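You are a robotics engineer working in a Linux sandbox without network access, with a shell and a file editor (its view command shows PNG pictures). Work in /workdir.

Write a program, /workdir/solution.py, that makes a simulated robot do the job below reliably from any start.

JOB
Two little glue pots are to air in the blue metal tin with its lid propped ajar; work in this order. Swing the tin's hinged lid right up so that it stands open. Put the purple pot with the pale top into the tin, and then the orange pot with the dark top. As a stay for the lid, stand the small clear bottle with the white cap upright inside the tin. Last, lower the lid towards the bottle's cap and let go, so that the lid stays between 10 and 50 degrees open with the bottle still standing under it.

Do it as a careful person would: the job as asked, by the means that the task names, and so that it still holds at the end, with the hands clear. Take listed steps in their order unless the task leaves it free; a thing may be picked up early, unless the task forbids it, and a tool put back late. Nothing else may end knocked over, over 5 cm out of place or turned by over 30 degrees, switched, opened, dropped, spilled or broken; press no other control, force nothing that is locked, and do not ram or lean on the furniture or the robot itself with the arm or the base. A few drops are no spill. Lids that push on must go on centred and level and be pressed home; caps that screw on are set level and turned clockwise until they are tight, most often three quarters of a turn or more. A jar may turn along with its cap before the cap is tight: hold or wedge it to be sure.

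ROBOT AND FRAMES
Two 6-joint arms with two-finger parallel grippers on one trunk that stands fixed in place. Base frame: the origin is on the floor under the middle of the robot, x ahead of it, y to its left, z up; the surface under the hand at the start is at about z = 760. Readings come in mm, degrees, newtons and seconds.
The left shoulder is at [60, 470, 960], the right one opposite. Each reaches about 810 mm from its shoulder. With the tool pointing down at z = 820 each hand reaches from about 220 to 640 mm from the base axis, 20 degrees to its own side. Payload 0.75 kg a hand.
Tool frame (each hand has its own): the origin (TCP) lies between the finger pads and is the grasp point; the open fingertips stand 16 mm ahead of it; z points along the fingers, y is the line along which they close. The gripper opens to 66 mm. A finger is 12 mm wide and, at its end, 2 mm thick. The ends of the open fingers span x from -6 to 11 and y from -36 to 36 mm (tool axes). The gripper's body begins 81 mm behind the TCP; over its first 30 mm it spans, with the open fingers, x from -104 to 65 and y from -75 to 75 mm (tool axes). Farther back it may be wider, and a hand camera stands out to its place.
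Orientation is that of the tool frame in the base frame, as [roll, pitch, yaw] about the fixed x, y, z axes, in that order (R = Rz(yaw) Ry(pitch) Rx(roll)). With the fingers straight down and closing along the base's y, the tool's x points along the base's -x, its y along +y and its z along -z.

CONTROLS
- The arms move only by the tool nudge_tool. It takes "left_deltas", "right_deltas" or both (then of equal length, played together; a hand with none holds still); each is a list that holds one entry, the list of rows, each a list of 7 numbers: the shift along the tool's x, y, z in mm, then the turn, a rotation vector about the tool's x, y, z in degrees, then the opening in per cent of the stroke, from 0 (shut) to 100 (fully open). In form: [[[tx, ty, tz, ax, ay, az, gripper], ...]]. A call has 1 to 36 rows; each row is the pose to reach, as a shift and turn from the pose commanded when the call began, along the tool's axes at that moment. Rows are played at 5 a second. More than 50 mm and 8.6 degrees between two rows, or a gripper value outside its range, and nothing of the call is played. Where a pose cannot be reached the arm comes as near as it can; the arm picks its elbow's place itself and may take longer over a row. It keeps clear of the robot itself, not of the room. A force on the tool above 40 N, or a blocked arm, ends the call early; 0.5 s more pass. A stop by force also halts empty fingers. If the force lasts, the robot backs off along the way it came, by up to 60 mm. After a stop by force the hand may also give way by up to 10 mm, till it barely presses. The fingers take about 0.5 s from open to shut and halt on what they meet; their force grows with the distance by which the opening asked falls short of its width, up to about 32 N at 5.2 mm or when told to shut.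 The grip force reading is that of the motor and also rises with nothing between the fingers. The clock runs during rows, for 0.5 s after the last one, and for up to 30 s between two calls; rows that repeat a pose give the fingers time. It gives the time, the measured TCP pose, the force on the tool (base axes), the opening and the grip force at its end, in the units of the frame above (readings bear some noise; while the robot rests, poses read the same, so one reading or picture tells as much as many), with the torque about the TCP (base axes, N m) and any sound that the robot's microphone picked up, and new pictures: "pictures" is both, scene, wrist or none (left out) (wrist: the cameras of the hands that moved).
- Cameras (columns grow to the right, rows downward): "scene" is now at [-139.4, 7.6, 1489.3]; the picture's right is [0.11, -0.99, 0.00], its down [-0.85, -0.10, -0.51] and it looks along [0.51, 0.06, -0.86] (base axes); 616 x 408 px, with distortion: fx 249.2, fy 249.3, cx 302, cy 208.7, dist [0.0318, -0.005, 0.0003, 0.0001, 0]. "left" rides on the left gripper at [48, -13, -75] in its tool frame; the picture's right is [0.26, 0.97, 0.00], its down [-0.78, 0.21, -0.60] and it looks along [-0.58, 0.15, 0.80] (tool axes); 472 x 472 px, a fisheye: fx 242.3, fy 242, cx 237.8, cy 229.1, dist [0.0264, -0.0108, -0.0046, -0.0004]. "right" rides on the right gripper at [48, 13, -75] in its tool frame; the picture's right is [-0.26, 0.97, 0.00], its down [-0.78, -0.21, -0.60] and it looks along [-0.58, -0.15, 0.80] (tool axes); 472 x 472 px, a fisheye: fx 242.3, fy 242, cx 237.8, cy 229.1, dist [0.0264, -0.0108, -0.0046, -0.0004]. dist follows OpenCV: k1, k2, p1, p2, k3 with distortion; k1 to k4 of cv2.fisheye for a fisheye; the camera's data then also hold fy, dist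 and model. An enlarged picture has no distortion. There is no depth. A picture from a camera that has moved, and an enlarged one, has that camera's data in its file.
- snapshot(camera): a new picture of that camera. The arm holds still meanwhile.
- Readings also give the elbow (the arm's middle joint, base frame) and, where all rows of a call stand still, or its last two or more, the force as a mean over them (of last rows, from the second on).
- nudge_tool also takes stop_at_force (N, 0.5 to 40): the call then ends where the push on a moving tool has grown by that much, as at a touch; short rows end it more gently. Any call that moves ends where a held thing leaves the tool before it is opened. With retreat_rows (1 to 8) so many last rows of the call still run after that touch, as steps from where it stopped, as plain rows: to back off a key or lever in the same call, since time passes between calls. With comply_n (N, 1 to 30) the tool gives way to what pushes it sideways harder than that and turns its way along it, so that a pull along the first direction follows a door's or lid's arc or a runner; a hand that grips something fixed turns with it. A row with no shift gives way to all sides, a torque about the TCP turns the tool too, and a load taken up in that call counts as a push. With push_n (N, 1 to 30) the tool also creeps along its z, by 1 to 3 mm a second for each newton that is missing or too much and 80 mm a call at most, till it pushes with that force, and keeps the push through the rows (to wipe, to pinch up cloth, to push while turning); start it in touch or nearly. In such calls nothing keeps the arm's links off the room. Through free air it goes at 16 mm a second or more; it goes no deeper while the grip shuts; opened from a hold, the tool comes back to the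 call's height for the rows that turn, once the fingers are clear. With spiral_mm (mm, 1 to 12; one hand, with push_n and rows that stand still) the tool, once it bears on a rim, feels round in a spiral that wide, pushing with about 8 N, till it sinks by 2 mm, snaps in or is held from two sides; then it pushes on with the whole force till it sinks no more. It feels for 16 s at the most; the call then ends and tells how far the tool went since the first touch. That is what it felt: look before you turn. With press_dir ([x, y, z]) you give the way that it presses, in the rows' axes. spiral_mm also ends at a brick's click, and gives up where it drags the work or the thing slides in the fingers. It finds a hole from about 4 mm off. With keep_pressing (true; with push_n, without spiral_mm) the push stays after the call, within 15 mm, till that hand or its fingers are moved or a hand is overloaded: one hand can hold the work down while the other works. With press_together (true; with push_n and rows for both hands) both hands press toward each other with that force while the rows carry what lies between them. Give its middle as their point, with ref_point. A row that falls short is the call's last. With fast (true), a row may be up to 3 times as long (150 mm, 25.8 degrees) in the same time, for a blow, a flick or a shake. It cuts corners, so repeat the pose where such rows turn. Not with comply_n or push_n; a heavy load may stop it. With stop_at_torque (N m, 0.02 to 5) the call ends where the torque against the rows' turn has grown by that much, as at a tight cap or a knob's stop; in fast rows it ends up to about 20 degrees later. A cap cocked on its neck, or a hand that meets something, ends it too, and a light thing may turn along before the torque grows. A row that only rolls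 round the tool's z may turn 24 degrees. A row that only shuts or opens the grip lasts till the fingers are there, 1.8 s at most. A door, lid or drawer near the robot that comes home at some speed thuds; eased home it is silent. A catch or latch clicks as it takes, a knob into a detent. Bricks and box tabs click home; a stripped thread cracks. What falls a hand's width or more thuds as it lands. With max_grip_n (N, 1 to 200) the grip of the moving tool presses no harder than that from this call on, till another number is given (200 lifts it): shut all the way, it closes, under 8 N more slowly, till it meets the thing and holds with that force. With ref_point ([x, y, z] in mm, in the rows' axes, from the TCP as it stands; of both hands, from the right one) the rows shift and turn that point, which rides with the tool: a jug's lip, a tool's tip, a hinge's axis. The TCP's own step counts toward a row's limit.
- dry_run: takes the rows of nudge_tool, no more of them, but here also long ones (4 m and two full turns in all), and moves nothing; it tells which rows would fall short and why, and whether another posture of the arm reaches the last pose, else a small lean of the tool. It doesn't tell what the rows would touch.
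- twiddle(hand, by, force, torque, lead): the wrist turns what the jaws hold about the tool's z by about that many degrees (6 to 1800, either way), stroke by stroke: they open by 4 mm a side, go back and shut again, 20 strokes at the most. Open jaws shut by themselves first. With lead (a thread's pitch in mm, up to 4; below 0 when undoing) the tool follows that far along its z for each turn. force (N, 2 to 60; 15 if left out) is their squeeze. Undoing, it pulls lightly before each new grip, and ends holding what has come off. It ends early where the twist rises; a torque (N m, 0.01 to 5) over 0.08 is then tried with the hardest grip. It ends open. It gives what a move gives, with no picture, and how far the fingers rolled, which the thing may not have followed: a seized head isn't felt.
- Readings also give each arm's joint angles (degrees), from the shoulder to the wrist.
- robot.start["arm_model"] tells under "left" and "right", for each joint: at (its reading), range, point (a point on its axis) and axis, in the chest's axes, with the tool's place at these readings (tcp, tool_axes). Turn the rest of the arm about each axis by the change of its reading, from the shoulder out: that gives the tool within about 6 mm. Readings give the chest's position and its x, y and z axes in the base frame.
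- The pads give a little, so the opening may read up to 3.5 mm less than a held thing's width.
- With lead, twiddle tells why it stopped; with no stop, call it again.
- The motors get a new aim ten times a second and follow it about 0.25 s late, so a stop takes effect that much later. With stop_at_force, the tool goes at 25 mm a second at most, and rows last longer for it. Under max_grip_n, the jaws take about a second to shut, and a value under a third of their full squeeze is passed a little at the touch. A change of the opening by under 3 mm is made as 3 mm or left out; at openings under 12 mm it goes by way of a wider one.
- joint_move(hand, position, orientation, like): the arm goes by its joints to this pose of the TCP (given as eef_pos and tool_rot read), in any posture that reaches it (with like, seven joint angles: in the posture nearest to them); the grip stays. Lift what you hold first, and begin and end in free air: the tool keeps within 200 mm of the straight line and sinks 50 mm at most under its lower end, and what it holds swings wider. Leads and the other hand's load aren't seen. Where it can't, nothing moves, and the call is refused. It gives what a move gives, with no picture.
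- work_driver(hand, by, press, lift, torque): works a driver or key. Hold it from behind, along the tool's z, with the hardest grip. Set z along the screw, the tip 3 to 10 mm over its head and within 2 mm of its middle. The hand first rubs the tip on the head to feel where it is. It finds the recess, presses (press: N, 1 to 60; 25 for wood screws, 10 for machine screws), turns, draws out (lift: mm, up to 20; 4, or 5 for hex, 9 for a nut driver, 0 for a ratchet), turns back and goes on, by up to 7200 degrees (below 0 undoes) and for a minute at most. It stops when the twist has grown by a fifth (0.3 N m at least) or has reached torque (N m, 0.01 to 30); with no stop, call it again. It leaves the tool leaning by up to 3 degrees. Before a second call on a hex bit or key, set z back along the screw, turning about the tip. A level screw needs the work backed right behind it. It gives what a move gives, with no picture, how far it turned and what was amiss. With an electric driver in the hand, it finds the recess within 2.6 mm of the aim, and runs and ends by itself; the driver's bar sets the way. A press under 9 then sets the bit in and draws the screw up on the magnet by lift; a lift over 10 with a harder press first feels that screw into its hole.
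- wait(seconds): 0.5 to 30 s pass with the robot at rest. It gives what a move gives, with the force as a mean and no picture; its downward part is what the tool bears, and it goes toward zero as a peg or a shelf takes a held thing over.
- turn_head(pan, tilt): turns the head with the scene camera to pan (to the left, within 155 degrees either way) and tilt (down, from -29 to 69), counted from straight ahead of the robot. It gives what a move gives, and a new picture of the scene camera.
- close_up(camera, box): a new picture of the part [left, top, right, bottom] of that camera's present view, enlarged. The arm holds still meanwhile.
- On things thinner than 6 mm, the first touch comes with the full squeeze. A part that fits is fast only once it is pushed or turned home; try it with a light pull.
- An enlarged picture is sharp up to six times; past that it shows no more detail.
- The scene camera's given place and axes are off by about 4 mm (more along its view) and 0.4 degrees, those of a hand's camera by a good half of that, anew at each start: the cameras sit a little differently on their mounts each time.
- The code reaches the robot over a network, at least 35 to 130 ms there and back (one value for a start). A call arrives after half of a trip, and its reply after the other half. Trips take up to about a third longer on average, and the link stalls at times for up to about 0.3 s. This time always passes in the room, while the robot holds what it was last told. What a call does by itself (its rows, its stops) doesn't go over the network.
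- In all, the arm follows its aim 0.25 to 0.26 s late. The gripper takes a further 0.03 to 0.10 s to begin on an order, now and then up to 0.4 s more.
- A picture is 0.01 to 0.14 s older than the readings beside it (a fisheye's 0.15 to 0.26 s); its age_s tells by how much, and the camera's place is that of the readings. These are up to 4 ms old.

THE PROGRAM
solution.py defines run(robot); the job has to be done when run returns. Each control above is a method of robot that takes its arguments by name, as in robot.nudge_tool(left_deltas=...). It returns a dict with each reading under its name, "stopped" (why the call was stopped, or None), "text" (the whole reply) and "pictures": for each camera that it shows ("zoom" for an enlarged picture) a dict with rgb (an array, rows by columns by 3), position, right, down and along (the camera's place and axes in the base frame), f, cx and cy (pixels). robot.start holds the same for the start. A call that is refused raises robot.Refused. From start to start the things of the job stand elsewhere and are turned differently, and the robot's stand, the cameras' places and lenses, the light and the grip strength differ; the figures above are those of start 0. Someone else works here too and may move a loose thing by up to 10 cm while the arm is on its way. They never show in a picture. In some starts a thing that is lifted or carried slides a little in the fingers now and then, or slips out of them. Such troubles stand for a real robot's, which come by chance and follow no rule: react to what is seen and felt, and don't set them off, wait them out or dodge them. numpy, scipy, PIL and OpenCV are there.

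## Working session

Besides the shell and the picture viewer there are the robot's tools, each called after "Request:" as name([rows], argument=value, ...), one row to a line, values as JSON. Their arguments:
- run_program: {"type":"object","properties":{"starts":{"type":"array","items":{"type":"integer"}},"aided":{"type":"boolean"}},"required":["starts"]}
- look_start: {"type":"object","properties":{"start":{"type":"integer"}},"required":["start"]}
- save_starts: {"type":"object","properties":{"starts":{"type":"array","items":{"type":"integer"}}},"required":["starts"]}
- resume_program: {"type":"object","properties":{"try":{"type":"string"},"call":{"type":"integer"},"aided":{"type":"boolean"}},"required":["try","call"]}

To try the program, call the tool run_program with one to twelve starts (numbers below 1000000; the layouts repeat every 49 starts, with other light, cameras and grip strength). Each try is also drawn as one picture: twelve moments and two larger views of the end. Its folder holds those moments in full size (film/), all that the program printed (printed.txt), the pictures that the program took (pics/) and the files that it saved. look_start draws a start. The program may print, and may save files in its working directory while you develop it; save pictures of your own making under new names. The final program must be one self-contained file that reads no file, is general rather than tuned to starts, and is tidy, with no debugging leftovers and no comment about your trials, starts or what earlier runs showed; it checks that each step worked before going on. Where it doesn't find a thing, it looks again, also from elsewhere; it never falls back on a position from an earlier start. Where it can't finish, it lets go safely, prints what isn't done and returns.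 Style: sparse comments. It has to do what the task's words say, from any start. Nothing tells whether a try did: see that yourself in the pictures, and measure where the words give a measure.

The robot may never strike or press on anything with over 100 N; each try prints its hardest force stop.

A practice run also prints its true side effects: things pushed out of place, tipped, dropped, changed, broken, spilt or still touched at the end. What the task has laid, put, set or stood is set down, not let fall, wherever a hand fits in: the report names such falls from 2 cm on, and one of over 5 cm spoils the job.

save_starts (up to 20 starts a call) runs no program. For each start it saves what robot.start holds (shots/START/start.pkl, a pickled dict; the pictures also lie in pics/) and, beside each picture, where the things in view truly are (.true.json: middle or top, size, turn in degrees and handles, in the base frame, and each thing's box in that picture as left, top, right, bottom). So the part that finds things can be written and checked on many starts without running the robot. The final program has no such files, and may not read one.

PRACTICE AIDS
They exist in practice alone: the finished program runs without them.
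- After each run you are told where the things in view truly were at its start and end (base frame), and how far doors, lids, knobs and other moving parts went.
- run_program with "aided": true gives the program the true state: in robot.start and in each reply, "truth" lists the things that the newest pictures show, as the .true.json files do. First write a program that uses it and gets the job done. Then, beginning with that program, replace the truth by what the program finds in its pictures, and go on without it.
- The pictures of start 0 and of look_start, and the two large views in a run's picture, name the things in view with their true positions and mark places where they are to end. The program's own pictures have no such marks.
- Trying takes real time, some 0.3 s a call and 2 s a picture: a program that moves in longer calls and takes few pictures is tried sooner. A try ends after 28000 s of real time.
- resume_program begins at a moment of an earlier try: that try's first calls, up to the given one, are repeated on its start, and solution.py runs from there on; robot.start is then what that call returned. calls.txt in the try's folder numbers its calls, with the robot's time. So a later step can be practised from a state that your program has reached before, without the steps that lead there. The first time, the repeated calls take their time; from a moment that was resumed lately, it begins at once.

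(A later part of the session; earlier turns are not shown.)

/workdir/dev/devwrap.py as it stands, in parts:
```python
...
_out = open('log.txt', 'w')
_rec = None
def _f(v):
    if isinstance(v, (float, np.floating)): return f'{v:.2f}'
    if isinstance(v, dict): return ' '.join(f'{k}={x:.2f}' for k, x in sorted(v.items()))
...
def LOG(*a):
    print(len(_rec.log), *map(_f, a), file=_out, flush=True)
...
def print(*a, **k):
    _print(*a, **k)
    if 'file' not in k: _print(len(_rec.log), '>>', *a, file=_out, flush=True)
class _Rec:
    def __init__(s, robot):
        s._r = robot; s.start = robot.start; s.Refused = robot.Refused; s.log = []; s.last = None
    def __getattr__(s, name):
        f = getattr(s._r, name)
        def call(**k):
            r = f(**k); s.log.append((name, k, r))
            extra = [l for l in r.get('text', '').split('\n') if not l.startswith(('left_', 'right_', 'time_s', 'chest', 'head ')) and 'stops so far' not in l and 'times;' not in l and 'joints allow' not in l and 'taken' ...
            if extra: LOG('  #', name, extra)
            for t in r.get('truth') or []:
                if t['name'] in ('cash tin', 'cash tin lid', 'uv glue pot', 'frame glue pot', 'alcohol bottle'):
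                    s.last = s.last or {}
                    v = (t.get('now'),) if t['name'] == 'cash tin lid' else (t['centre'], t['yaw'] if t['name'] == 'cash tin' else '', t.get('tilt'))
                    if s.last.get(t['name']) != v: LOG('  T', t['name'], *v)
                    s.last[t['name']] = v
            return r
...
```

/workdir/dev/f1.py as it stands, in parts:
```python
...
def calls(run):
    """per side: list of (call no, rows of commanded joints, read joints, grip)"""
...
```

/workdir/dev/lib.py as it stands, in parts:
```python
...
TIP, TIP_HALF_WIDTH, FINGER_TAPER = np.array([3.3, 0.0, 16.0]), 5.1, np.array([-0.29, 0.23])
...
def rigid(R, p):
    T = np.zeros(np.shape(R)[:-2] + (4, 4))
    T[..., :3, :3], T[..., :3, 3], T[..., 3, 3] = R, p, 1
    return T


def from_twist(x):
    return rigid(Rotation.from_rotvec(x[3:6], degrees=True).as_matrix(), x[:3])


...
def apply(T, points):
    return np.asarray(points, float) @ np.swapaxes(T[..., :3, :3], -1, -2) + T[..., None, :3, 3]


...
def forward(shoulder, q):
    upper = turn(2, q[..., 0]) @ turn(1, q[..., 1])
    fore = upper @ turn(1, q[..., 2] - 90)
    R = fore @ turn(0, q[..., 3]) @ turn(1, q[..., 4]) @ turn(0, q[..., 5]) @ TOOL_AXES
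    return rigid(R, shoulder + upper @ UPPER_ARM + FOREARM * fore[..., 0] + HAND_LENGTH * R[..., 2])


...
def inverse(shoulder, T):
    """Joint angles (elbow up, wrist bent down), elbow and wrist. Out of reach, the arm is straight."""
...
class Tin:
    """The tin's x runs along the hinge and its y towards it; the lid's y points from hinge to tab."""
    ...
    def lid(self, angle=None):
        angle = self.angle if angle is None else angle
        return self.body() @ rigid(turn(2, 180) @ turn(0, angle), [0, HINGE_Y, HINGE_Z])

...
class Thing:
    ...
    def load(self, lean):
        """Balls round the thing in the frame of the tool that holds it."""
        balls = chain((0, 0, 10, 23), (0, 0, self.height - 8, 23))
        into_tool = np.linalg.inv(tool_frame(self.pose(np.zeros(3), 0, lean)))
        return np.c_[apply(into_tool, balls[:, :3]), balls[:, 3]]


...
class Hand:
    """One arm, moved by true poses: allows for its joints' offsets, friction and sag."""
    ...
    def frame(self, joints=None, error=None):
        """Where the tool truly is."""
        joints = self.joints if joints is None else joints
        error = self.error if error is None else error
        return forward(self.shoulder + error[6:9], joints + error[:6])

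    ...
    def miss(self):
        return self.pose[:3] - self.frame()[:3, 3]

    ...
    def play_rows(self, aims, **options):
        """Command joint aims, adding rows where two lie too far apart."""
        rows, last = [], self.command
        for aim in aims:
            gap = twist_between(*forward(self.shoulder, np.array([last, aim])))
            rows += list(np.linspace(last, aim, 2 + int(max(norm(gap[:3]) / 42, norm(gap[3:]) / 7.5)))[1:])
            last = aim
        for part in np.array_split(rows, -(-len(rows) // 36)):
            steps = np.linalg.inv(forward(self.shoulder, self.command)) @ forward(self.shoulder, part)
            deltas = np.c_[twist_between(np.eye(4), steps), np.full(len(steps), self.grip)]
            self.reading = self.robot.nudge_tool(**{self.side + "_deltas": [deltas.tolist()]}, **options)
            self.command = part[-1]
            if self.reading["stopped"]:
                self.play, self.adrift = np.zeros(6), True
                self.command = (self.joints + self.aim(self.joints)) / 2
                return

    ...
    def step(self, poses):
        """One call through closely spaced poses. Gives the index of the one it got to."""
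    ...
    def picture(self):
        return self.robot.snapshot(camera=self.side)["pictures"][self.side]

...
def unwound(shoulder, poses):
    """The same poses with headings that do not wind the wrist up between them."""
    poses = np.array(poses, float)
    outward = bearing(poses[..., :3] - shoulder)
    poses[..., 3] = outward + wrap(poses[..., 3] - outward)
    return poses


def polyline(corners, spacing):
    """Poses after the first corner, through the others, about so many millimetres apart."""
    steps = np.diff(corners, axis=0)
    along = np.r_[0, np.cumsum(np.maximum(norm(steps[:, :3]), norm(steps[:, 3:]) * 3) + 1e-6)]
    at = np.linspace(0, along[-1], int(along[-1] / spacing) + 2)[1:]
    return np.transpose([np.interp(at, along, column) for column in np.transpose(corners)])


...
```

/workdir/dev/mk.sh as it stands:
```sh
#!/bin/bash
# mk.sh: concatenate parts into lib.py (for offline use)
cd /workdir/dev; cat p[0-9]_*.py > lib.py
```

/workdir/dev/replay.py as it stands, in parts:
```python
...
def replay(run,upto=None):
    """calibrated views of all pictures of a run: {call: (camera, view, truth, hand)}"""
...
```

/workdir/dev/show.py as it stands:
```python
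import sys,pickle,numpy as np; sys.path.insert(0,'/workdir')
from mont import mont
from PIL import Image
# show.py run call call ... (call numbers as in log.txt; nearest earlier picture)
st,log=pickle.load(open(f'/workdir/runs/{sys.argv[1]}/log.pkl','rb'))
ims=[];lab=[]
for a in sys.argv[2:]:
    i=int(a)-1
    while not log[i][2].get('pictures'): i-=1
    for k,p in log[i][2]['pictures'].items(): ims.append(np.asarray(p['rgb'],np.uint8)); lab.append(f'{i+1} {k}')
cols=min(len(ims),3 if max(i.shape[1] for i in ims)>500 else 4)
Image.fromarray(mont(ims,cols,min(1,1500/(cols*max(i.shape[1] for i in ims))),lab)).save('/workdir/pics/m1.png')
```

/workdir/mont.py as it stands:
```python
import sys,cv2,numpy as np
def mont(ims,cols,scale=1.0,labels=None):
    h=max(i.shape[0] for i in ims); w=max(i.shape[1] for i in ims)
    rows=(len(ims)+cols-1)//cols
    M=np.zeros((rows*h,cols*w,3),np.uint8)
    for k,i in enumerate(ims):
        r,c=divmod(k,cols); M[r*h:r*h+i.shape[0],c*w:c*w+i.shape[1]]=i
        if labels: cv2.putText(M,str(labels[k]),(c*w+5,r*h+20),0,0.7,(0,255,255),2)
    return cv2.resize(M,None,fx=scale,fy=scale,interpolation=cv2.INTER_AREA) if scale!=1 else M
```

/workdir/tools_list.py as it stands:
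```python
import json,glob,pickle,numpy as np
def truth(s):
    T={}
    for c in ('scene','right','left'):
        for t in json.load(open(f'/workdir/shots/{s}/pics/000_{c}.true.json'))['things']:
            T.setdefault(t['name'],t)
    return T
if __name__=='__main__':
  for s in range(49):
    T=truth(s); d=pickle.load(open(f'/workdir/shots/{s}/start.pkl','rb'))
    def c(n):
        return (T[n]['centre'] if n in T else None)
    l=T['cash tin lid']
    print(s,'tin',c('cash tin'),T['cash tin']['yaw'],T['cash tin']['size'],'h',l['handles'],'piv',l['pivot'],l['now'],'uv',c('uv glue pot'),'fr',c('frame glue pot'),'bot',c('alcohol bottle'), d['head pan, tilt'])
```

```bash
cd /workdir/runs && sed -n '/^1[01][0-9] /,$p' 016_start113/log.txt | sed -n '1,75p' | cut -c1-170; echo; grep -A40 'NEXT put the orange' 016_start117/log.txt | cut -c1-170 | head -60
```

```text
100   T frame glue pot [478.0, -38.0, 867.0]  0
101 wrist tin Tin(437.6,-62.2,27.8,105.0) -1.05 all=1.00 body=1.00 lid=1.00
102   T frame glue pot [477.0, -37.0, 782.0]  0
103   T frame glue pot [478.0, -37.0, 773.0]  0
103 at floor [ 0.6 -0.1  0.4] 32.80
107 spot orange pot 0.89 [477.9 -41.  764. ] False
111 scene tin Tin(438.1,-62.3,27.6,105.0) 0.86
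112 spot bottle 0.99 [410.3 110.7 760. ] False
112 NEXT put the bottle into the tin
112 carry bottle left 10.43 [410.3 115.6 818.8  90.  -30.    0. ] [277.4 121.7 818.8  60.  -30.    0. ] 2 887.22
114 bottle fit 0.88 [410.2 109.9 759.6] [410.3 110.7 760. ]
116 bottle fit 1.00 [409.5 110.3 759.3] [410.2 109.9 760. ]
117 at thing [ 0.4 -0.1  0.8]
118 width 34.10
119   T alcohol bottle [407.0, 148.0, 877.0]  0
120   T alcohol bottle [289.0, 150.0, 878.0]  0
121   T alcohol bottle [271.0, 121.0, 816.0]  0
122   T alcohol bottle [272.0, 119.0, 808.0]  0
122 at floor [0.3 0.1 0.1] 32.00
126 bottle fit 0.90 [274.2 116.5 760.1] [275.  117.5 760. ]
129 scene tin Tin(438.1,-62.3,27.6,105.0) 0.87
130 spot bottle 1.00 [275.1 116.6 760. ] False
130 NEXT put the bottle into the tin
130 carry bottle right 3.30 [276.  117.1 822.1  30.   28.    0. ] [430.  -45.3 826.1  75.   28.    0. ] 5 922.82
133 bottle fit 0.89 [275.1 118.  759.7] [275.1 116.6 760. ]
135 bottle fit 0.95 [275.1 117.4 760.5] [275.1 118.  760. ]
136 at thing [-0.  -1.   1.5]
137   T alcohol bottle [271.0, 120.0, 808.0]  0
137 width 33.80
138   T alcohol bottle [253.0, 107.0, 830.0]  1
138 >> Trouble: the right hand has lost its hold
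139   T alcohol bottle [253.0, 107.0, 808.0]  0
145 scene tin Tin(438.1,-62.3,27.6,105.0) 0.88
146 spot bottle 0.71 [564.7 387.6 760. ] False
146 spot bottle 0.65 [463.  140.8 760. ] False
146 spot bottle 0.62 [533.1 139.7 760. ] False
147 spot bottle 1.00 [255.8 105.1 760. ] False
147 NEXT put the bottle into the tin
147 carry bottle right 2.31 [257.3 105.9 821.9  30.   20.    0. ] [447.9 -77.4 825.9  30.   20.    0. ] 5 923.38
150 bottle fit 0.92 [256.  105.9 759.4] [255.8 105.1 760. ]
152 bottle fit 0.99 [255.9 106.4 760.2] [256.  105.9 760. ]
153 at thing [-0.   0.6  0.6]
154 width 34.80
155   T alcohol bottle [232.0, 95.0, 880.0]  0
156   T alcohol bottle [324.0, -125.0, 908.0]  0
157   T alcohol bottle [446.0, -76.0, 899.0]  1
158 wrist tin Tin(438.1,-62.4,27.9,105.0) -1.02 all=0.88 body=0.84 lid=1.00
159   T alcohol bottle [444.0, -76.0, 814.0]  1
160   T alcohol bottle [446.0, -74.0, 812.0]  0
160 at floor [-1.4 -1.2 -5.8] 31.70
161   T alcohol bottle [447.0, -74.0, 812.0]  0
164 bottle fit 0.84 [446.3 -78.1 764.8] [446.5 -78.3 764. ]
168 scene tin Tin(438.1,-62.3,27.6,105.0) 0.87
168 NEXT lower the lid onto the bottle
168 swing right 1 -0.00 [64. 60. 56. 44. 40. 40. 36.] 0.66
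171 wrist tin Tin(439.5,-62.0,27.3,105.0) -1.04 all=0.91 lid=0.87 tab=0.97
173 wrist tin Tin(438.2,-61.8,27.0,105.0) -1.05 all=1.00 lid=1.00 tab=1.00
175 at tab [ 0.1 -0.1 -1.5]
177   T cash tin lid 49.30
177   T uv glue pot [399.0, -82.0, 773.0]  0
177   T cash tin [439.0, -61.0, 795.0] 28.00 0
177   T frame glue pot [477.0, -39.0, 773.0]  0
177   T alcohol bottle [446.0, -75.0, 812.0]  0
178   T cash tin lid 19.60
178   T uv glue pot [399.0, -83.0, 773.0]  0
178   T cash tin [439.0, -62.0, 795.0] 28.00 0
178   T frame glue pot [478.0, -41.0, 773.0]  0
178   T alcohol bottle [446.0, -77.0, 812.0]  0
178 lid 19.69 [ 1.5 -2.7 -1.5] 49.90
183 scene tin Tin(440.4,-65.6,27.2,19.2) 0.94
183 >> Not done: []

106 NEXT put the orange pot into the tin
106 carry orange pot right 6.64 [ 432.3 -211.   781.1   75.    20.     0. ] [489.6 -50.1 785.1  30.   20.    0. ] 3 879.99
108 spot orange pot 0.98 [ 432.5 -211.4  760. ] False
110 spot orange pot 0.88 [ 432.4 -212.8  760. ] False
111 at thing [ 0.6  1.2 -0.3]
112 width 32.20
113   T frame glue pot [437.0, -206.0, 826.0]  1
114   T frame glue pot [497.0, -47.0, 866.0]  1
115 wrist tin Tin(445.6,-59.2,12.9,105.0) -0.71 all=0.78 body=0.81 lid=0.70
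116   T frame glue pot [497.0, -45.0, 782.0]  1
117   T frame glue pot [497.0, -45.0, 773.0]  1
117 at floor [ 0.4 -0.6 -1.4] 32.20
118   T frame glue pot [497.0, -45.0, 773.0]  0
121 spot orange pot 0.85 [492.  -47.7 764. ] False
125 scene tin Tin(445.5,-59.8,12.6,105.0) 0.40
126 scene tin Tin(443.9,-59.8,12.7,0.0) 0.50
126 scene tin Tin(441.1,-45.6,13.4,0.0) 0.54
128 scene tin Tin(441.1,-45.6,13.4,0.0) 0.54
129 scene tin Tin(441.1,-45.6,13.4,0.0) 0.54
130 scene tin Tin(441.1,-45.6,13.4,0.0) 0.54
133 scene tin Tin(444.8,-60.7,12.7,0.0) 0.70
136 scene tin Tin(444.8,-60.7,12.7,0.0) 0.70
137 spot bottle 1.00 [403. 126. 760.] False
137 NEXT open the lid
137 swing right 1 -0.00 [36. 36. 36. 36. 36. 44. 56. 60.] 0.80
139 wrist tin Tin(445.1,-59.4,12.6,-0.0) -0.33 all=0.48 body=1.00 label=0.00 lid=0.84 tab=0.27
139 >> Trouble: the tin is not where it was
142 scene tin Tin(443.9,-59.5,12.6,0.0) 0.40
143 scene tin Tin(444.0,-59.7,12.7,0.0) 0.53
143 scene tin Tin(444.0,-59.7,12.7,0.0) 0.53
145 scene tin Tin(444.0,-59.7,12.7,0.0) 0.53
146 scene tin Tin(444.0,-59.7,12.7,0.0) 0.53
147 scene tin Tin(444.0,-59.7,12.7,0.0) 0.53
150 scene tin Tin(444.6,-60.2,12.7,0.0) 0.67
153 scene tin Tin(444.6,-60.2,12.7,0.0) 0.67
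153 >> Trouble: the tin was not found
154 scene tin Tin(444.0,-59.5,12.6,0.0) 0.40
155 scene tin Tin(445.6,-60.1,12.5,105.0) 0.60
155 scene tin Tin(445.6,-60.1,12.5,105.0) 0.79
157 scene tin Tin(445.6,-60.1,12.5,105.0) 0.79
158 scene tin Tin(445.6,-60.1,12.5,105.0) 0.79
```

```bash
cd /workdir/dev && cat > sw.py <<'E'
import sys,re,glob
# summary of lid swings: tin motion in its own frame
import numpy as np
for d in sorted(sum((glob.glob(f'/workdir/runs/{p}*') for p in sys.argv[1:]),[])):
    try: L=open(d+'/log.txt').read().split('\n')
    except: continue
    tin=None; ang=None; cur=None
    for l in L:
        m=re.search(r'T cash tin \[(.*?), (.*?), .*?\] (\S+)',l)
        if m: tin=np.array([float(x) for x in m.groups()])
        m2=re.search(r'T cash tin lid (\S+)',l)
        if m2: ang=float(m2.group(1))
        if ' swing ' in l: sw=l.split(' swing ')[1]
        if 'at tab' in l: cur=dict(t0=tin,tr=[],sw=sw,miss=l.split('at tab')[1],a0=ang,n=int(l.split()[0]),steps={})
        if cur and (m or m2): cur['steps'][int(l.split()[0])]=(ang,tin)
        if cur and (re.match(r'\d+ lid ',l) or 'Trouble' in l): cur['end']=l.split(' ',1)[1]
        if cur and 'scene tin' in l:
            a=np.radians(cur['t0'][2]); R=np.array([[np.cos(a),np.sin(a)],[-np.sin(a),np.cos(a)]])
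            print(d.split('/')[-1][4:],cur['n'],int(cur['t0'][2]),cur['sw'],'|',' '.join(f"{an:.0f}:({(R@(t-cur['t0'])[:2])[0]:.0f},{(R@(t-cur['t0'])[:2])[1]:.0f},{t[2]-cur['t0'][2]:.0f})" for an,t in cur['steps'].values()),'|',cur.get('end','')[-40:]); cur=None
E
python sw.py 016 | sed 's/  */ /g'
```

```text
start102 51 11 right 1 -0.00 [36. 36. 36. 40. 48. 60. 72. 84.] 1.27 | 53:(1,-0,0) 105:(1,-0,0) 105:(1,-0,0) | lid 104.00 [0.7 0.6 2.5] 49.80
start102 161 11 right 1 -0.00 [88. 76. 64. 52. 44. 40.] 1.27 | 49:(0,0,0) 24:(-2,-3,-1) | lid 23.59 [ 0.5 -2.2 -0.4] 49.80
start105 51 -12 right 1 -0.00 [60. 60. 60. 60. 60. 60. 60. 60.] 0.77 | 52:(1,1,0) 104:(1,1,0) 105:(1,1,0) | lid 104.00 [ 0.8 0.3 -0.3] 49.90
start105 153 -12 right 1 -0.00 [60. 60. 60. 60. 60. 60.] 0.60 | 105:(0,0,0) 52:(0,0,0) 23:(-2,-2,0) | lid 23.46 [-0.2 -1.9 -1.2] 49.90
start113 50 28 right 1 -0.00 [36. 36. 36. 40. 40. 52. 60. 60.] 0.83 | 52:(-0,-1,0) 105:(2,-1,0) 105:(2,-1,0) | lid 104.00 [-1.2 0.7 1.3] 49.90
start113 175 28 right 1 -0.00 [64. 60. 56. 44. 40. 40. 36.] 0.66 | 49:(-1,-2,0) 20:(-1,-3,0) | lid 19.69 [ 1.5 -2.7 -1.5] 49.90
start114 50 24 right 1 -0.00 [32. 32. 36. 36. 36. 36. 48. 48.] 0.75 | 53:(0,0,0) 105:(0,1,0) | lid 104.00 [-0.8 0.6 2.3] 49.90
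start114 146 24 right 1 -0.00 [48. 48. 36. 36. 36. 36.] 0.55 | 105:(0,0,0) 51:(0,0,0) 24:(0,0,0) 24:(0,0,0) | lid 23.71 [ 2. -3.9 -1.8] 49.90
start116 50 -161 right -1 -4.00 [-36. -36. -40. -40. -40. -40. -40. -28.] 4.08 | 51:(2,2,1) 102:(2,12,2) 105:(2,13,2) | lid 104.00 [0.2 1.2 0.5] 50.10
start116 128 -159 right -1 -4.00 [-24. -36. -40. -40. -40. -36. -36.] 3.12 | 105:(-1,0,0) 14:(-3,1,0) | rouble: the right hand has lost its hold
start117 51 13 right 1 -0.00 [36. 36. 36. 36. 36. 44. 56. 60.] 0.81 | -0:(1,-0,0) 53:(-0,-1,0) 105:(-0,-1,-1) | lid 104.00 [-0.5 0.9 1.2] 50.00
start117 203 12 right 1 -0.00 [60. 56. 44. 36. 36. 36. 36.] 0.63 | 50:(0,0,0) 20:(-1,-2,0) 20:(-1,-2,0) | lid 19.80 [ 1.2 -3. -0.5] 50.00
start121 50 -10 right 1 -0.00 [60. 60. 60. 60. 60. 60. 60. 60.] 0.75 | -0:(1,0,1) 52:(1,-1,1) 105:(1,-1,1) 105:(1,-1,1) | lid 104.00 [ 1.3 -0.6 -0.8] 50.00
start121 148 -9 right 1 -0.00 [64. 64. 64. 64. 64. 64. 64.] 0.59 | 105:(1,0,0) 52:(1,0,0) 19:(-1,-3,-1) | lid 19.46 [ 0.7 -0.8 -2.2] 50.00
start124 52 -143 left 1 8.00 [16. 16. 16. 24. 36. 48. 60. 68.] 4.34 | 52:(-3,6,6) 102:(9,9,8) 105:(9,9,8) | lid 104.00 [-6.2 -4.8 -2. ] 49.90
start124 130 -135 left -1 0.00 [88. 84. 80. 76. 72. 68. 64.] 2.21 | 105:(1,1,-1) 51:(1,1,-1) 14:(-0,-7,-1) 14:(-0,-7,-1) | lid 14.61 [ 0.4 -0.3 1.4] 49.90
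start128 50 36 right 1 -0.00 [36. 36. 40. 40. 40. 40. 48. 48.] 0.75 | 0:(1,-1,0) 52:(0,0,0) 105:(0,0,0) 105:(0,0,0) | lid 104.00 [ 0.8 0.2 -1.4] 50.00
start128 163 36 right 1 -0.00 [48. 48. 40. 36. 36. 36.] 0.56 | 105:(0,0,0) 51:(1,-1,0) 24:(2,-1,0) | lid 23.51 [ 1.8 -3.2 -1.6] 50.00
start133 58 61 right -1 4.00 [ 4. 0. -8. -20. -32. -44. -60. -84.] 1.68 | 50:(-1,-0,-1) 96:(-3,1,0) 104:(-3,2,0) 105:(-3,2,0) | lid 104.00 [ 0.3 -0.2 -1.4] 49.80
start133 135 61 right -1 4.00 [-84. -60. -44. -32. -20. -8. 0.] 1.46 | 105:(0,0,0) 65:(-1,-0,0) 20:(-1,-0,0) 19:(-1,-0,0) | lid 19.43 [ 1.9 -1.6 1. ] 49.80
start137 52 98 right -1 0.00 [-16. -16. -16. -16. -16. -16. -16. -16.] 1.21 | 52:(0,0,0) 104:(-1,1,0) 105:(-1,1,0) | lid 104.00 [-2.3 0.8 1.2] 49.60
start142 50 56 right 1 -4.00 [ 12. 4. -4. -16. -16. 8. 44. 60.] 2.63 | -0:(0,0,-1) 52:(0,0,-1) 85:(-25,10,-5) | rouble: the right hand has lost its hold
start142 76 51 right 1 0.00 [ -8. -8. -8. -16. -16. -16. -16. -16.] 1.36 | | right hand closed to 18 mm instead of 50
```

```bash
cd /workdir/dev && cat v1.py; python v1.py 016_start117:125:445.6,-59.2,12.9,105 016_start117:155:445.6,-60.1,12.5,105 016_start133:47:408.2,-70.7,61.3,0 016_start128:122:435.1,-107.5,36.7,105; grep -m3 'scene tin' ../runs/016_start133/log.txt
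```

```text
from replay import *
# v1.py run:call:x,y,yaw,angle ...
ims=[];lab=[];cache={}
for a in sys.argv[1:]:
    run,c,t=a.split(':'); c=int(c)
    if run not in cache: cache[run]=replay(run,max(int(b.split(':')[1]) for b in sys.argv[1:] if b.startswith(run+':')))
    cam,v,T,h=cache[run][c]; tin=Tin(*map(float,t.split(',')))
    o,names=tin_outline(tin,v.eye); pts=o(tin)[0]
    im=draw(v,pts[v.sees(pts)],scale=1.5 if h else 1.15); ims.append(im); lab.append(f'{run} {c}')
H=max(i.shape[0] for i in ims); W=max(i.shape[1] for i in ims)
save([np.pad(i,((0,H-i.shape[0]),(0,W-i.shape[1]),(0,0))) for i in ims],2,lab)
41 scene tin Tin(408.4,-70.8,61.4,0.0) 0.99
50 scene tin Tin(408.4,-70.8,61.4,0.0) 0.98
68 scene tin Tin(403.7,-72.9,61.0,105.0) 0.83
```

View /workdir/pics/m1.png

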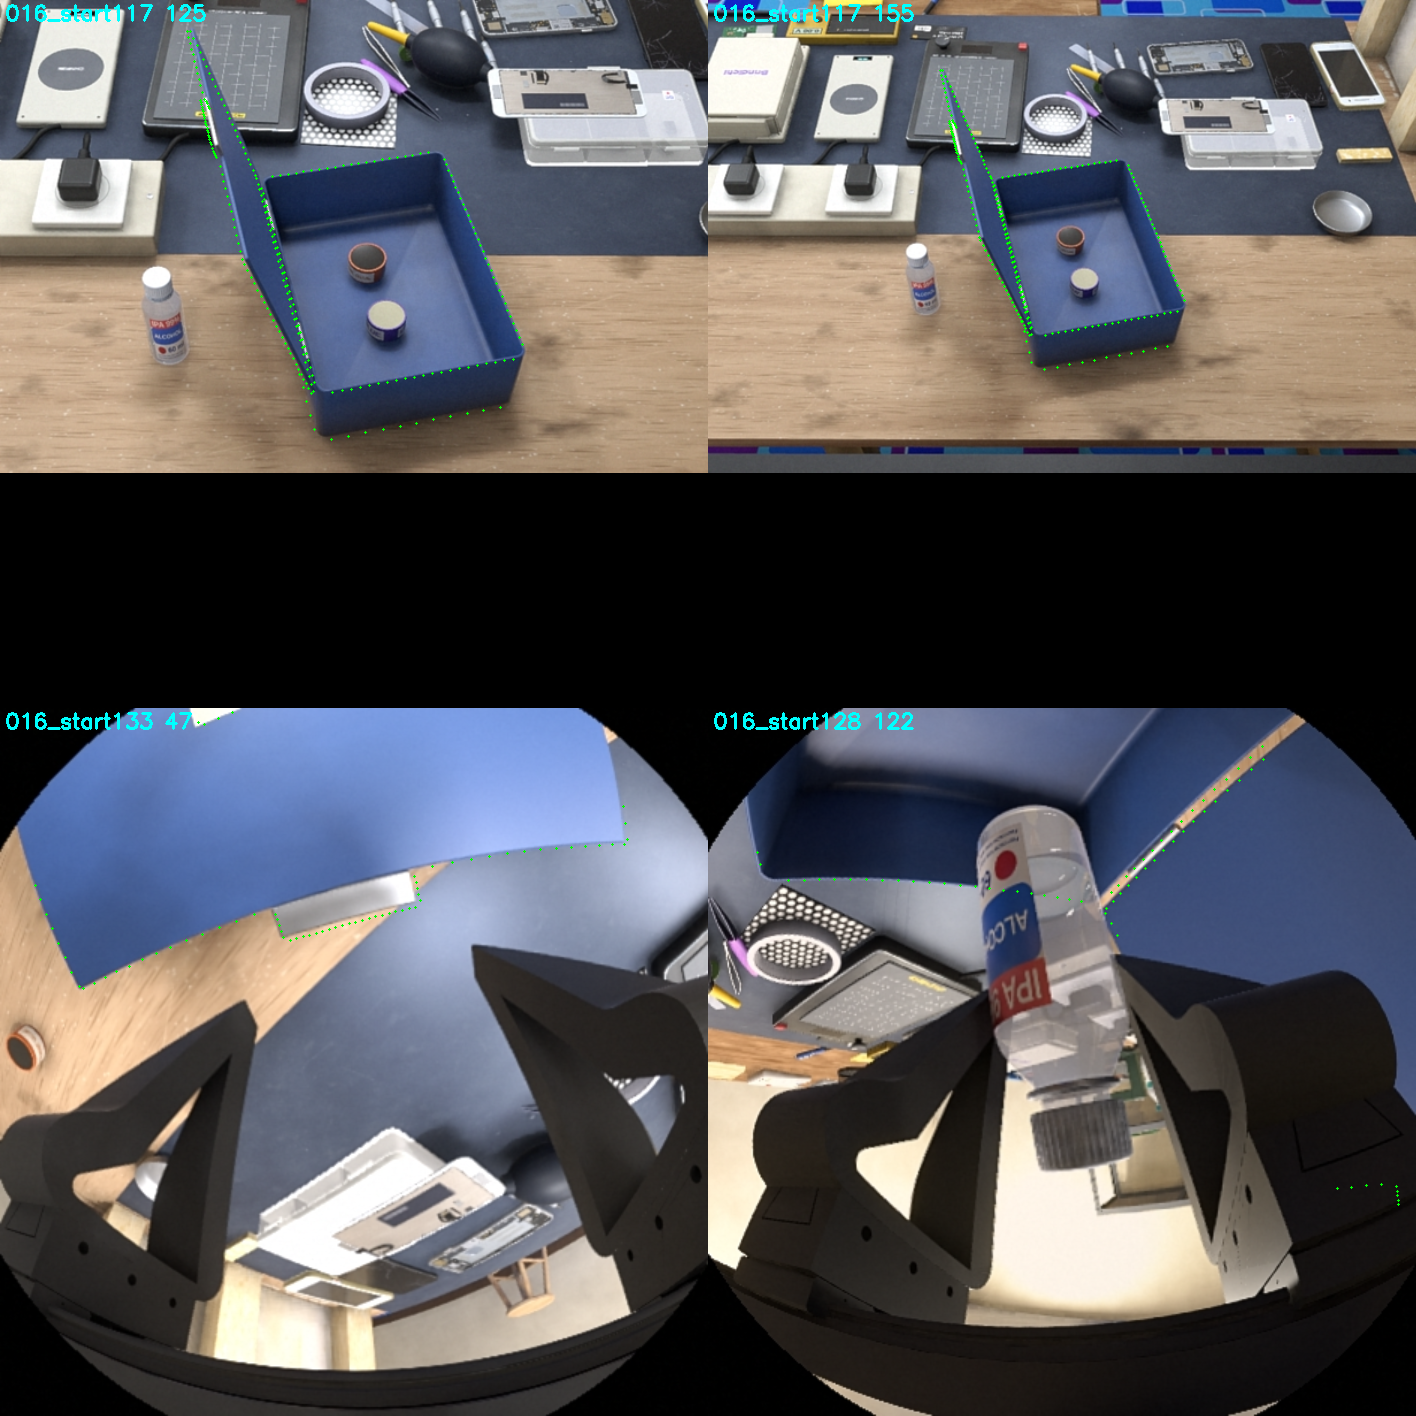

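```bash
cd /workdir/dev && cat > f6.py <<'E'
import sys,pickle,numpy as np
from lib import *
from f1 import calls
np.set_printoptions(precision=1,suppress=True,linewidth=200)
run,side=sys.argv[1:3]; want=list(map(int,sys.argv[3:]))
st,log=pickle.load(open(f'/workdir/runs/{run}/log.pkl','rb'))
sh,L=calls(run)[side]
prev=None
for n,rows,q,g,f in L:
    if n in want:
        name,k,r=log[n-1]
        if rows is None:
            rows=inverse(sh,np.array([forward(sh,prev)@from_twist(x) for x in k[side+'_deltas'][0]]))[0]
        print(n,'t',r['time_s'],r['stopped'],'force',r[side+'_force'],'torque',r[side+'_wrist_torque'],'w',r[side+'_grip_width'])
        for x in rows[::3]: print('   ',x,forward(sh,x)[:3,3])
        print(' last',rows[-1],forward(sh,rows[-1])[:3,3]); print(' read',q,forward(sh,q)[:3,3])
    prev=rows[-1] if rows is not None else q
E
python f6.py 016_start142 right 52 53;  python f6.py 016_start116 right 129 130; python show.py 016_start142 47 49; cp ../pics/m1.png ../pics/m2.png
```

```text
52 t 119.7 None force [2.7, -0.7, -9.7] torque [0.23, -0.17, 0.33] w 49.8
    [  35.9   44.1   56.3   10.7   73.7 -110.6] [ 498.7 -108.1  884.4]
    [  36.9   41.9   56.1    8.4   75.  -108.9] [ 495.5 -107.3  905. ]
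    [  38.8   39.4   57.5    4.5   75.5 -106.2] [ 487.5 -107.   920.2]
    [  40.    37.8   56.8    2.9   77.4 -104.6] [ 480.9 -103.7  939.6]
    [  42.9   35.4   57.5   -2.4   77.7 -101.1] [472.  -98.6 957.8]
    [ 46.   33.5  57.9  -7.9  78.4 -97.4] [461.4 -92.3 974.7]
    [ 49.4  32.2  57.8 -13.4  79.6 -93.8] [449.7 -84.5 990.9]
    [ 52.2  31.5  56.2 -16.7  81.6 -91.3] [ 438.   -74.6 1009.1]
    [ 53.4  31.3  54.8 -16.7  83.4 -90.6] [ 428.7  -69.  1017.6]
 last [ 53.4  31.3  54.8 -16.7  83.4 -90.6] [ 428.7  -69.  1017.6]
 read [ 53.1  34.2  55.8 -16.7  83.1 -91.5] [430.8 -71.1 984.9]
53 t 125.9 stopped in row 24 (right hand): the held thing left the tool; the commanded pose is now the measured one force [-0.7, -1.0, -0.6] torque [0.17, -0.04, -0.04] w 4.2
    [ 54.   31.3  54.2 -16.5  84.3 -90.2] [ 423.3  -65.6 1021.3]
    [ 55.7  32.2  51.9 -15.8  86.9 -89.2] [ 408.9  -55.4 1023.4]
    [ 54.9  34.   48.8  -9.8  89.7 -90.2] [ 398.8  -47.4 1017.8]
    [ 53.4  34.4  46.7  -2.7  91.5 -91.1] [ 390.3  -41.9 1022.5]
    [ 51.5  34.8  45.5   4.3  92.7 -92. ] [ 384.   -37.7 1025.5]
    [ 49.8  35.2  44.9  11.4  93.6 -92.6] [ 377.7  -33.6 1027.8]
    [ 48.1  35.6  45.8  18.4  94.2 -93.2] [ 369.9  -31.  1024.8]
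    [ 46.5  36.   46.6  25.4  94.3 -93.9] [ 363.4  -26.6 1026. ]
    [ 45.5  36.3  47.4  30.   94.  -94.5] [ 359.7  -23.  1026.6]
 last [ 45.5  36.3  47.4  30.   94.  -94.5] [ 359.7  -23.  1026.6]
 read [ 45.7  36.7  47.4  29.1  93.8 -94.4] [ 360.9  -22.9 1020.8]
129 t 286.7 None force [16.5, 6.8, 7.6] torque [-0.23, 0.45, 0.14] w 50.1
    [ 23.5  32.6  50.6  20.8  89.8 -88.8] [ 520.3 -192.7 1030.6]
    [ 23.5  32.6  50.6  20.8  89.8 -88.8] [ 520.3 -192.7 1030.6]
 last [ 23.5  32.6  50.6  20.8  89.8 -88.8] [ 520.3 -192.7 1030.6]
 read [ 23.5  34.1  51.1  20.7  89.8 -89. ] [ 520.6 -193.  1013.6]
130 t 292.8 stopped in row 25 (right hand): the held thing left the tool; the commanded pose is now the measured one force [4.0, 1.4, 0.1] torque [0.01, 0.02, 0.04] w 23.7
    [ 23.8  31.3  51.9  23.   88.8 -88.7] [ 514.1 -184.4 1039.5]
    [ 24.1  31.2  53.3  28.8  87.1 -89.2] [ 506.2 -164.9 1041.7]
    [ 24.6  31.1  55.4  34.7  84.8 -90. ] [ 498.1 -145.1 1042. ]
    [ 26.1  33.8  55.7  37.   82.8 -89.2] [ 494.7 -123.9 1020.8]
    [ 28.4  34.3  55.2  36.7  81.1 -87.7] [ 488.2 -104.8 1018.7]
    [ 30.5  35.   55.1  36.5  79.3 -86.4] [ 481.1  -86.1 1013. ]
    [ 32.6  35.9  55.1  36.4  77.3 -85.3] [ 474.2  -68.1 1005. ]
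    [ 34.5  37.   55.1  36.3  75.2 -84.5] [467.6 -51.1 995.1]
    [ 35.7  37.9  55.2  36.2  73.8 -84.1] [463.2 -40.5 986.8]
 last [ 35.7  37.9  55.2  36.2  73.8 -84.1] [463.2 -40.5 986.8]
 read [ 35.5  38.5  55.3  36.1  74.3 -84.1] [463.3 -43.1 978.8]
```

```bash
cd /workdir/dev && cat replay.py; cat sim0.py; sed -n 1,30p t12.py
```

```text
from sim0 import *
from PIL import Image
from mont import mont
def replay(run,upto=None):
    """calibrated views of all pictures of a run: {call: (camera, view, truth, hand)}"""
    st,log=pickle.load(open(f'/workdir/runs/{run}/log.pkl','rb'))
    class R: start=st
    hands={s:Hand(R,s) for s in('right','left')}; head=Head(R); T={}; out={}
    tiles=[r['pictures']['zoom'] for n,k,r in log if n=='close_up'][:4]
    bench=BenchMap([View(t) for t in tiles]); pics={'right':[],'left':[]}; cal=False
    for i,(n,k,r) in enumerate(log[:upto],1):
        T=dict(T)
        for t in r.get('truth') or []: T[t['name']]=t
        if 'right_tool_rot' in r: last=r
        for cam,p in (r.get('pictures') or {}).items():
            cam=k.get('camera',cam)
            if cam in hands:
                h=hands[cam]; h.reading=last; h.sight(p,bench); pics[cam].append(p)
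                if len(pics[cam])==6: h.find_fingertips(pics[cam])
                if len(pics['left'])==6 and not cal:
                    cal=True; calibrate_scene(head,list(hands.values()),bench); bench=BenchMap([head.view(t) for t in tiles])
                if cal: out[i]=(cam,h.view(p),T,copy(h))
            elif cal: out[i]=(cam,head.view(p),T,None)
    return out
def draw(view,pts,col=(0,255,0),scale=2):
    im=cv2.resize(view.rgb.astype(np.uint8),None,fx=scale,fy=scale)
    for u,v in (view.project(pts)+.5)*scale-.5: cv2.circle(im,(int(round(np.clip(u,-99,9999))),int(round(np.clip(v,-99,9999)))),1,col,-1)
    return im
def crop(im,view,c,half,scale=2):
    u,v=((view.project(c))*scale).astype(int); im=np.pad(im,((half,half),(half,half),(0,0)))
    u=np.clip(u,0,im.shape[1]-2*half); v=np.clip(v,0,im.shape[0]-2*half)
    return im[v:v+2*half,u:u+2*half]
def save(ims,cols,labels=None,scale=1): Image.fromarray(mont(ims,cols,scale,labels)).save('/workdir/pics/m1.png')
import sys; sys.path.insert(0,'/workdir'); sys.path.insert(0,'/workdir/dev')
from lib import *
from tools_list import truth
import pickle,time
np.set_printoptions(precision=1,suppress=True,linewidth=200)
class FR:
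    def __init__(s,n): s.start=pickle.load(open(f'/workdir/shots/{n}/start.pkl','rb'))
def layout(n):
    T=truth(n); r=FR(n); hands=[Hand(r,s) for s in('right','left')]
    tin=Tin(*T['cash tin']['centre'][:2],T['cash tin']['yaw'])
    return hands,tin,{k:np.array(T[v]['centre'][:2]) for k,v in dict(purple='uv glue pot',orange='frame glue pot',bottle='alcohol bottle').items()}
from sim0 import *
for n in range(49):
    hands,tin,P=layout(n); t0=time.time()
    S=room_solids(tin)+[solid(np.eye(4),[*P[k],760],[*P[k],h],17) for k,h in(('purple',778),('orange',778),('bottle',859))]
    out=plan_swings(hands,tin,104,S)
    def span(o,tin): return norm(o.hand.posture(np.r_[o.pose(tin,o.angles),o.way_in(tin,tin.angle)])[2]-o.hand.shoulder).max()
    if not out: print(n,'NONE'); continue
    if span(out[0],tin)>572 or out[0].tilt: print(n,int(tin.yaw),' | '.join(f'{o.hand.side[0]}{o.flip:+d}/{o.tilt:.0f} c{o.cost:.1f} s{span(o,tin):.0f} L{o.leans[0]:.0f}' for o in out[:3]),flush=True)
```

```bash
cd /workdir/dev && cat > sw2.py <<'E'
from replay import *
import re,glob
for d in sorted(sum((glob.glob(f'/workdir/runs/{p}*') for p in sys.argv[1:]),[])):
    run=d.split('/')[-1]
    L=open(d+'/log.txt').read().split('\n'); st,log=pickle.load(open(d+'/log.pkl','rb'))
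    V=replay(run); T={}; TT={}
    for i,(n,k,r) in enumerate(log,1):
        T=dict(T)
        for t in r.get('truth') or []: T[t['name']]=t
        TT[i]=T
    tr=lambda i: Tin(*TT[i]['cash tin']['centre'][:2],TT[i]['cash tin']['yaw'],TT[i]['cash tin lid']['now'])
    for l in L:
        m=re.match(r'(\d+) wrist tin Tin\((.*?)\) (\S+)',l)
        if m: c=int(m.group(1)); est=Tin(*map(float,m.group(2).split(','))); rise=float(m.group(3))
        if ' swing ' in l: sw=l.split(' swing ')[1]
        if 'at tab' in l:
            n=int(l.split()[0]); h=V[c][3]; t0=tr(c); out=[]
            while n<=len(log) and log[n-1][0]=='nudge_tool':
                h.reading=log[n-1][2]; t=tr(n)
                tin=Tin(est.x+t.x-t0.x,est.y+t.y-t0.y,est.yaw+t.yaw-t0.yaw,t.angle)
                p=apply(np.linalg.inv(h.frame()),apply(tin.lid(),[(-25,183.5,1),(25,183.5,1)]))-TIP
                q=apply(np.linalg.inv(tin.lid()),apply(h.frame(),[TIP-[0,0,5]]))[0]
                out.append(f"{t.angle:.0f}: d={-p[0,2]:.1f},{-p[1,2]:.1f} x={p[:,0].mean():.1f} (y{q[1]:.0f} z{q[2]:.0f})"); 
                if len(out)>1 and (h.opening>52 or h.opening<45): out.pop(); break
                n+=1
            print(run[4:],re.sub(' +',' ',sw)[:14],' | '.join(out[1:]),flush=True)
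E
timeout 580 python sw2.py 016
```

```text
start102 right 1 -0.00  -0: d=5.0,5.0 x=0.5 (y183 z1) | 53: d=7.0,7.0 x=-2.3 (y181 z-1) | 105: d=1.8,1.8 x=-4.1 (y179 z-2)
start102 right 1 -0.00  105: d=4.5,4.5 x=-1.1 (y182 z1) | 49: d=8.9,9.1 x=3.1 (y180 z4) | 24: d=8.0,7.6 x=4.3 (y179 z4)
start105 right 1 -0.00  0: d=4.6,4.6 x=-0.7 (y184 z1) | 52: d=5.2,5.2 x=-0.8 (y183 z0) | 104: d=4.4,4.3 x=-2.4 (y181 z-0)
start105 right 1 -0.00  105: d=5.9,5.7 x=-0.5 (y183 z2) | 52: d=8.4,8.5 x=1.3 (y181 z4) | 23: d=8.3,8.1 x=3.5 (y180 z4)
start113 right 1 -0.00  0: d=5.1,4.7 x=1.4 (y182 z2) | 52: d=6.4,6.5 x=-0.7 (y182 z0) | 105: d=4.2,4.1 x=-3.7 (y180 z-1)
start113 right 1 -0.00  105: d=4.9,5.0 x=0.4 (y184 z1) | 49: d=8.6,8.6 x=5.0 (y180 z6) | 20: d=7.1,7.0 x=5.8 (y179 z5)
start114 right 1 -0.00  0: d=6.2,6.0 x=-1.0 (y184 z-0) | 53: d=7.1,6.8 x=-4.5 (y182 z-4) | 105: d=3.2,3.3 x=-6.2 (y179 z-3)
start114 right 1 -0.00  105: d=4.6,4.5 x=0.1 (y184 z1) | 51: d=7.4,7.2 x=2.6 (y181 z4) | 24: d=6.8,6.5 x=3.8 (y180 z4)
start116 right -1 -4.00 0: d=9.0,5.5 x=0.3 (y185 z-1) | 51: d=11.9,8.2 x=-1.0 (y182 z-4) | 102: d=14.0,9.9 x=3.5 (y178 z-4)
start116 right -1 -4.00 105: d=9.0,5.5 x=-1.5 (y181 z2)
start117 right 1 -0.00  -0: d=5.4,5.3 x=0.6 (y183 z1) | 53: d=6.3,6.3 x=-2.6 (y182 z-2) | 105: d=3.5,2.6 x=-3.8 (y180 z-2)
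start117 right 1 -0.00  105: d=6.0,5.9 x=-2.6 (y181 z1) | 50: d=9.5,9.1 x=2.2 (y179 z3) | 20: d=8.5,8.1 x=2.9 (y179 z2)
start121 right 1 -0.00  0: d=4.6,5.4 x=-0.4 (y184 z1) | 52: d=4.7,5.4 x=0.3 (y184 z1) | 105: d=4.0,4.8 x=-1.1 (y183 z0)
start121 right 1 -0.00  105: d=4.6,4.7 x=-0.2 (y183 z1) | 52: d=7.5,7.4 x=1.5 (y182 z3) | 19: d=7.9,6.9 x=4.1 (y181 z5)
start124 left 1 8.00 [1 0: d=9.3,2.2 x=-0.4 (y184 z0) | 52: d=9.5,5.2 x=-4.8 (y182 z-4) | 102: d=4.6,3.8 x=-2.4 (y181 z-0)
start124 left -1 0.00 [ 105: d=6.0,4.9 x=2.8 (y181 z2) | 51: d=10.0,9.5 x=0.8 (y179 z3) | 14: d=11.5,10.8 x=-3.1 (y177 z2)
start128 right 1 -0.00  0: d=4.6,4.6 x=1.8 (y182 z2) | 52: d=4.4,4.5 x=-0.2 (y184 z1) | 105: d=2.7,2.7 x=-1.8 (y183 z-2)
start128 right 1 -0.00  105: d=6.2,6.2 x=-0.7 (y182 z2) | 51: d=7.9,7.8 x=3.4 (y180 z4) | 24: d=6.8,6.6 x=4.6 (y180 z4)
start133 right -1 4.00  0: d=4.6,8.2 x=-1.5 (y182 z-0) | 50: d=5.7,9.4 x=-0.7 (y182 z-1) | 96: d=5.9,9.7 x=-0.5 (y182 z-1) | 104: d=6.0,9.7 x=-0.5 (y182 z-1)
start133 right -1 4.00  105: d=4.8,8.4 x=-0.4 (y183 z-0) | 65: d=6.3,9.9 x=-1.6 (y181 z-1) | 20: d=6.8,10.2 x=-2.4 (y180 z-1)
start137 right -1 0.00  0: d=7.1,7.2 x=-0.2 (y184 z-1) | 52: d=8.9,8.8 x=0.3 (y182 z-2) | 104: d=9.1,8.9 x=4.3 (y180 z-3)
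start142 right 1 -4.00  0: d=6.7,10.2 x=-0.4 (y183 z-2) | 52: d=7.7,11.2 x=-0.9 (y182 z-3)
start142 right 1 0.00 [ 
```

```bash
cd /workdir/dev && cat > sl.py <<'E'
import sys,re,glob,pickle,numpy as np
from lib import *
# slide of carried things in the hand
for d in sorted(sum((glob.glob(f'/workdir/runs/{p}*') for p in sys.argv[1:]),[])):
    try: st,log=pickle.load(open(d+'/log.pkl','rb'))
    except: continue
    L=open(d+'/log.txt').read().split('\n'); out=[]
    for l in L:
        m=re.match(r'\d+ carry (purple|orange|bottle).* (right|left) ',l)
        if m: name={'p':'uv glue pot','o':'frame glue pot','b':'alcohol bottle'}[m.group(1)[0]]; side=m.group(2); tag=m.group(1)[0]
        if re.match(r'\d+ width',l):
            n=int(l.split()[0]); P=[]
            while n<=len(log):
                nm,k,r=log[n-1]; n+=1
                if nm!='nudge_tool' or side+'_deltas' not in k: continue
                if k[side+'_deltas'][0][-1][6]>1: break
                t=[t for t in r.get('truth') or [] if t['name']==name]
                if t:
                    T=rigid(Rotation.from_euler('xyz',r[side+'_tool_rot'],degrees=True).as_matrix(),r[side+'_eef_pos'])
                    P.append((t[0]['centre'][2]-T[2,3],t[0].get('tilt')))
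            if P: out.append(tag+':'+' '.join(f'{p[0]-P[0][0]:.0f}'+(f'/{p[1]}' if p[1]>1 else '') for p in P[1:]))
    print(d.split('/')[-1],' | '.join(out))
E
python sl.py 013 014 016
```

```text
013_start3 p:-0 0 1 1 1 | o:1 1 1 1 0 | b:-1 -0 -0 -1 -1
014_start12 p:-0 0 1 1 0 -0 -0 0 -0 -0 | o:-0 0 | o:-1 -1 -2 -2 -2 | b:0 -0 1 0
014_start14 
014_start17 
014_start20 p:-0 1 2 2 1 2 | o:0 1 2 2 2 | b:0 0 0 0
014_start33 p:1 0 -7 -6 -6 -6 -6/2 -6 -6 | o:0 0 1 1 1 | b:-0 -0 -0 -0 -0 -0
014_start8 p:-0 -1 -1 -1 -1 -1 | o:-0 0 -1 0 -0 | b:0 0 0 1 0
016_start102 p:-0 2 1 1 | o:0 -0 0 0 | b:1 1 1 1 | b:-0 1 1 1 1
016_start105 p:-1 -0 -0 -1 | o:-0 -0 -0 -0 | b:0 -2 -4 -4 | b:1 -0 1 0 -0
016_start113 p:0 1 1 -0 0 | o:0 -0 0 0 | b:0 -1 -2 -2 | b:-45 | b:-1 -0 -6 -5 -5
016_start114 p:-0 -2 -2 -2 | o:0 -1 -1 -0 | b:0 -1 -1 -1 | b:0 2 0 1 1
016_start116 p:-0 -1 0 0 0 | o:0 -3 -1 -0 -0 | b:1 3 2 2
016_start117 p:-0 -1 -1 -1 | o:-1 2 2 2 | b:-1 -2 -3 -2 -2
016_start121 p:0 -2 -1 -1 | o:-1 -0 -0 -1 | b:-0 -0 0 1 | b:0 2 1 0 1
016_start124 p:0 1 1 1 | o:0 -0 -0 0 | b:-0 0 0 0
016_start128 p:0 0 -1 -0 | o:0 -1 -0 -0 | b:0 -3 -3 -4 0 -0 -1 | b:-0 -1 0 0 -0
016_start133 p:0 -0 -1 -1 | o:-0 -1 -1 -1 | b:-1 -2 -3 -2
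016_start137 p:0 0 -0 -0 0
016_start142 p:-0 -0 -2 -2 -2
```

```bash
cd /workdir/dev && python - <<'E'
s=open('devwrap.py').read()
s=s.replace("""        s._r = robot; s.start = robot.start; s.Refused = robot.Refused; s.log = []; s.last = None
""","""        s._r = robot; s.start = robot.start; s.Refused = robot.Refused; s.log = []; s.last = None; s.old = []
        if REPLAY:
            s.start, s.old = _pickle.load(open(f'/workdir/runs/{REPLAY[0]}/log.pkl', 'rb')); s.old = s.old[:REPLAY[1]]
""")
s=s.replace("""            r = f(**k); s.log.append((name, k, r))
""","""            if len(s.log) < len(s.old):
                assert s.old[len(s.log)][0] == name, (len(s.log), name, s.old[len(s.log)][0])
                _, k, r = s.old[len(s.log)]
            else: r = f(**k)
            s.log.append((name, k, r))
""")
s=s.replace("_rec = None\n","_rec = None\nREPLAY = None\n",1)
open('devwrap.py','w').write(s)
E
cat > dev.sh <<'E'
#!/bin/bash
# dev.sh [RUN NCALLS [extra.py]]
cd /workdir/dev; ./mk.sh; cat lib.py devwrap.py > ../solution.py
if [ -n "$1" ]; then echo "REPLAY = ('$1', $2)" >> ../solution.py; fi
if [ -n "$3" ]; then cat $3 >> ../solution.py; fi
python -m pyflakes ../solution.py 2>/dev/null; python -m py_compile ../solution.py
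E
cat > e7.py <<'E'
_old_follow = Hand.follow
def _follow(self, corners, spacing=20.0):
    if self.held_width == 50 and len(_rec.log) >= REPLAY[1]:
        ahead = polyline(unwound(self.shoulder, [self.pose, *corners]), spacing)
        for k in range(0, len(ahead), 4):
            self.step(ahead[k:k+4]); self.pose = ahead[min(k+3, len(ahead)-1)]
            LOG('part', self.pose, self.miss(), self.opening, self.reading[self.side+'_force'])
            self.picture()
            if self.opening < 44: raise SystemExit
        raise SystemExit
    _old_follow(self, corners, spacing)
Hand.follow = _follow
_run2 = _real_run
def _real_run(r):
    try: _run2(r)
    except SystemExit: pass
E
./dev.sh 016_start142 52 e7.py; sed -n 50,54p ../runs/016_start142/calls.txt | cut -c1-150
```

```text
50 112.3 s nudge_tool
51 114.1 s nudge_tool
52 119.7 s nudge_tool
53 125.9 s nudge_tool
54 127.7 s nudge_tool
```

```bash
cd /workdir/dev && ./dev.sh 016_start142 51 e7.py
```

```text
(no output)
```

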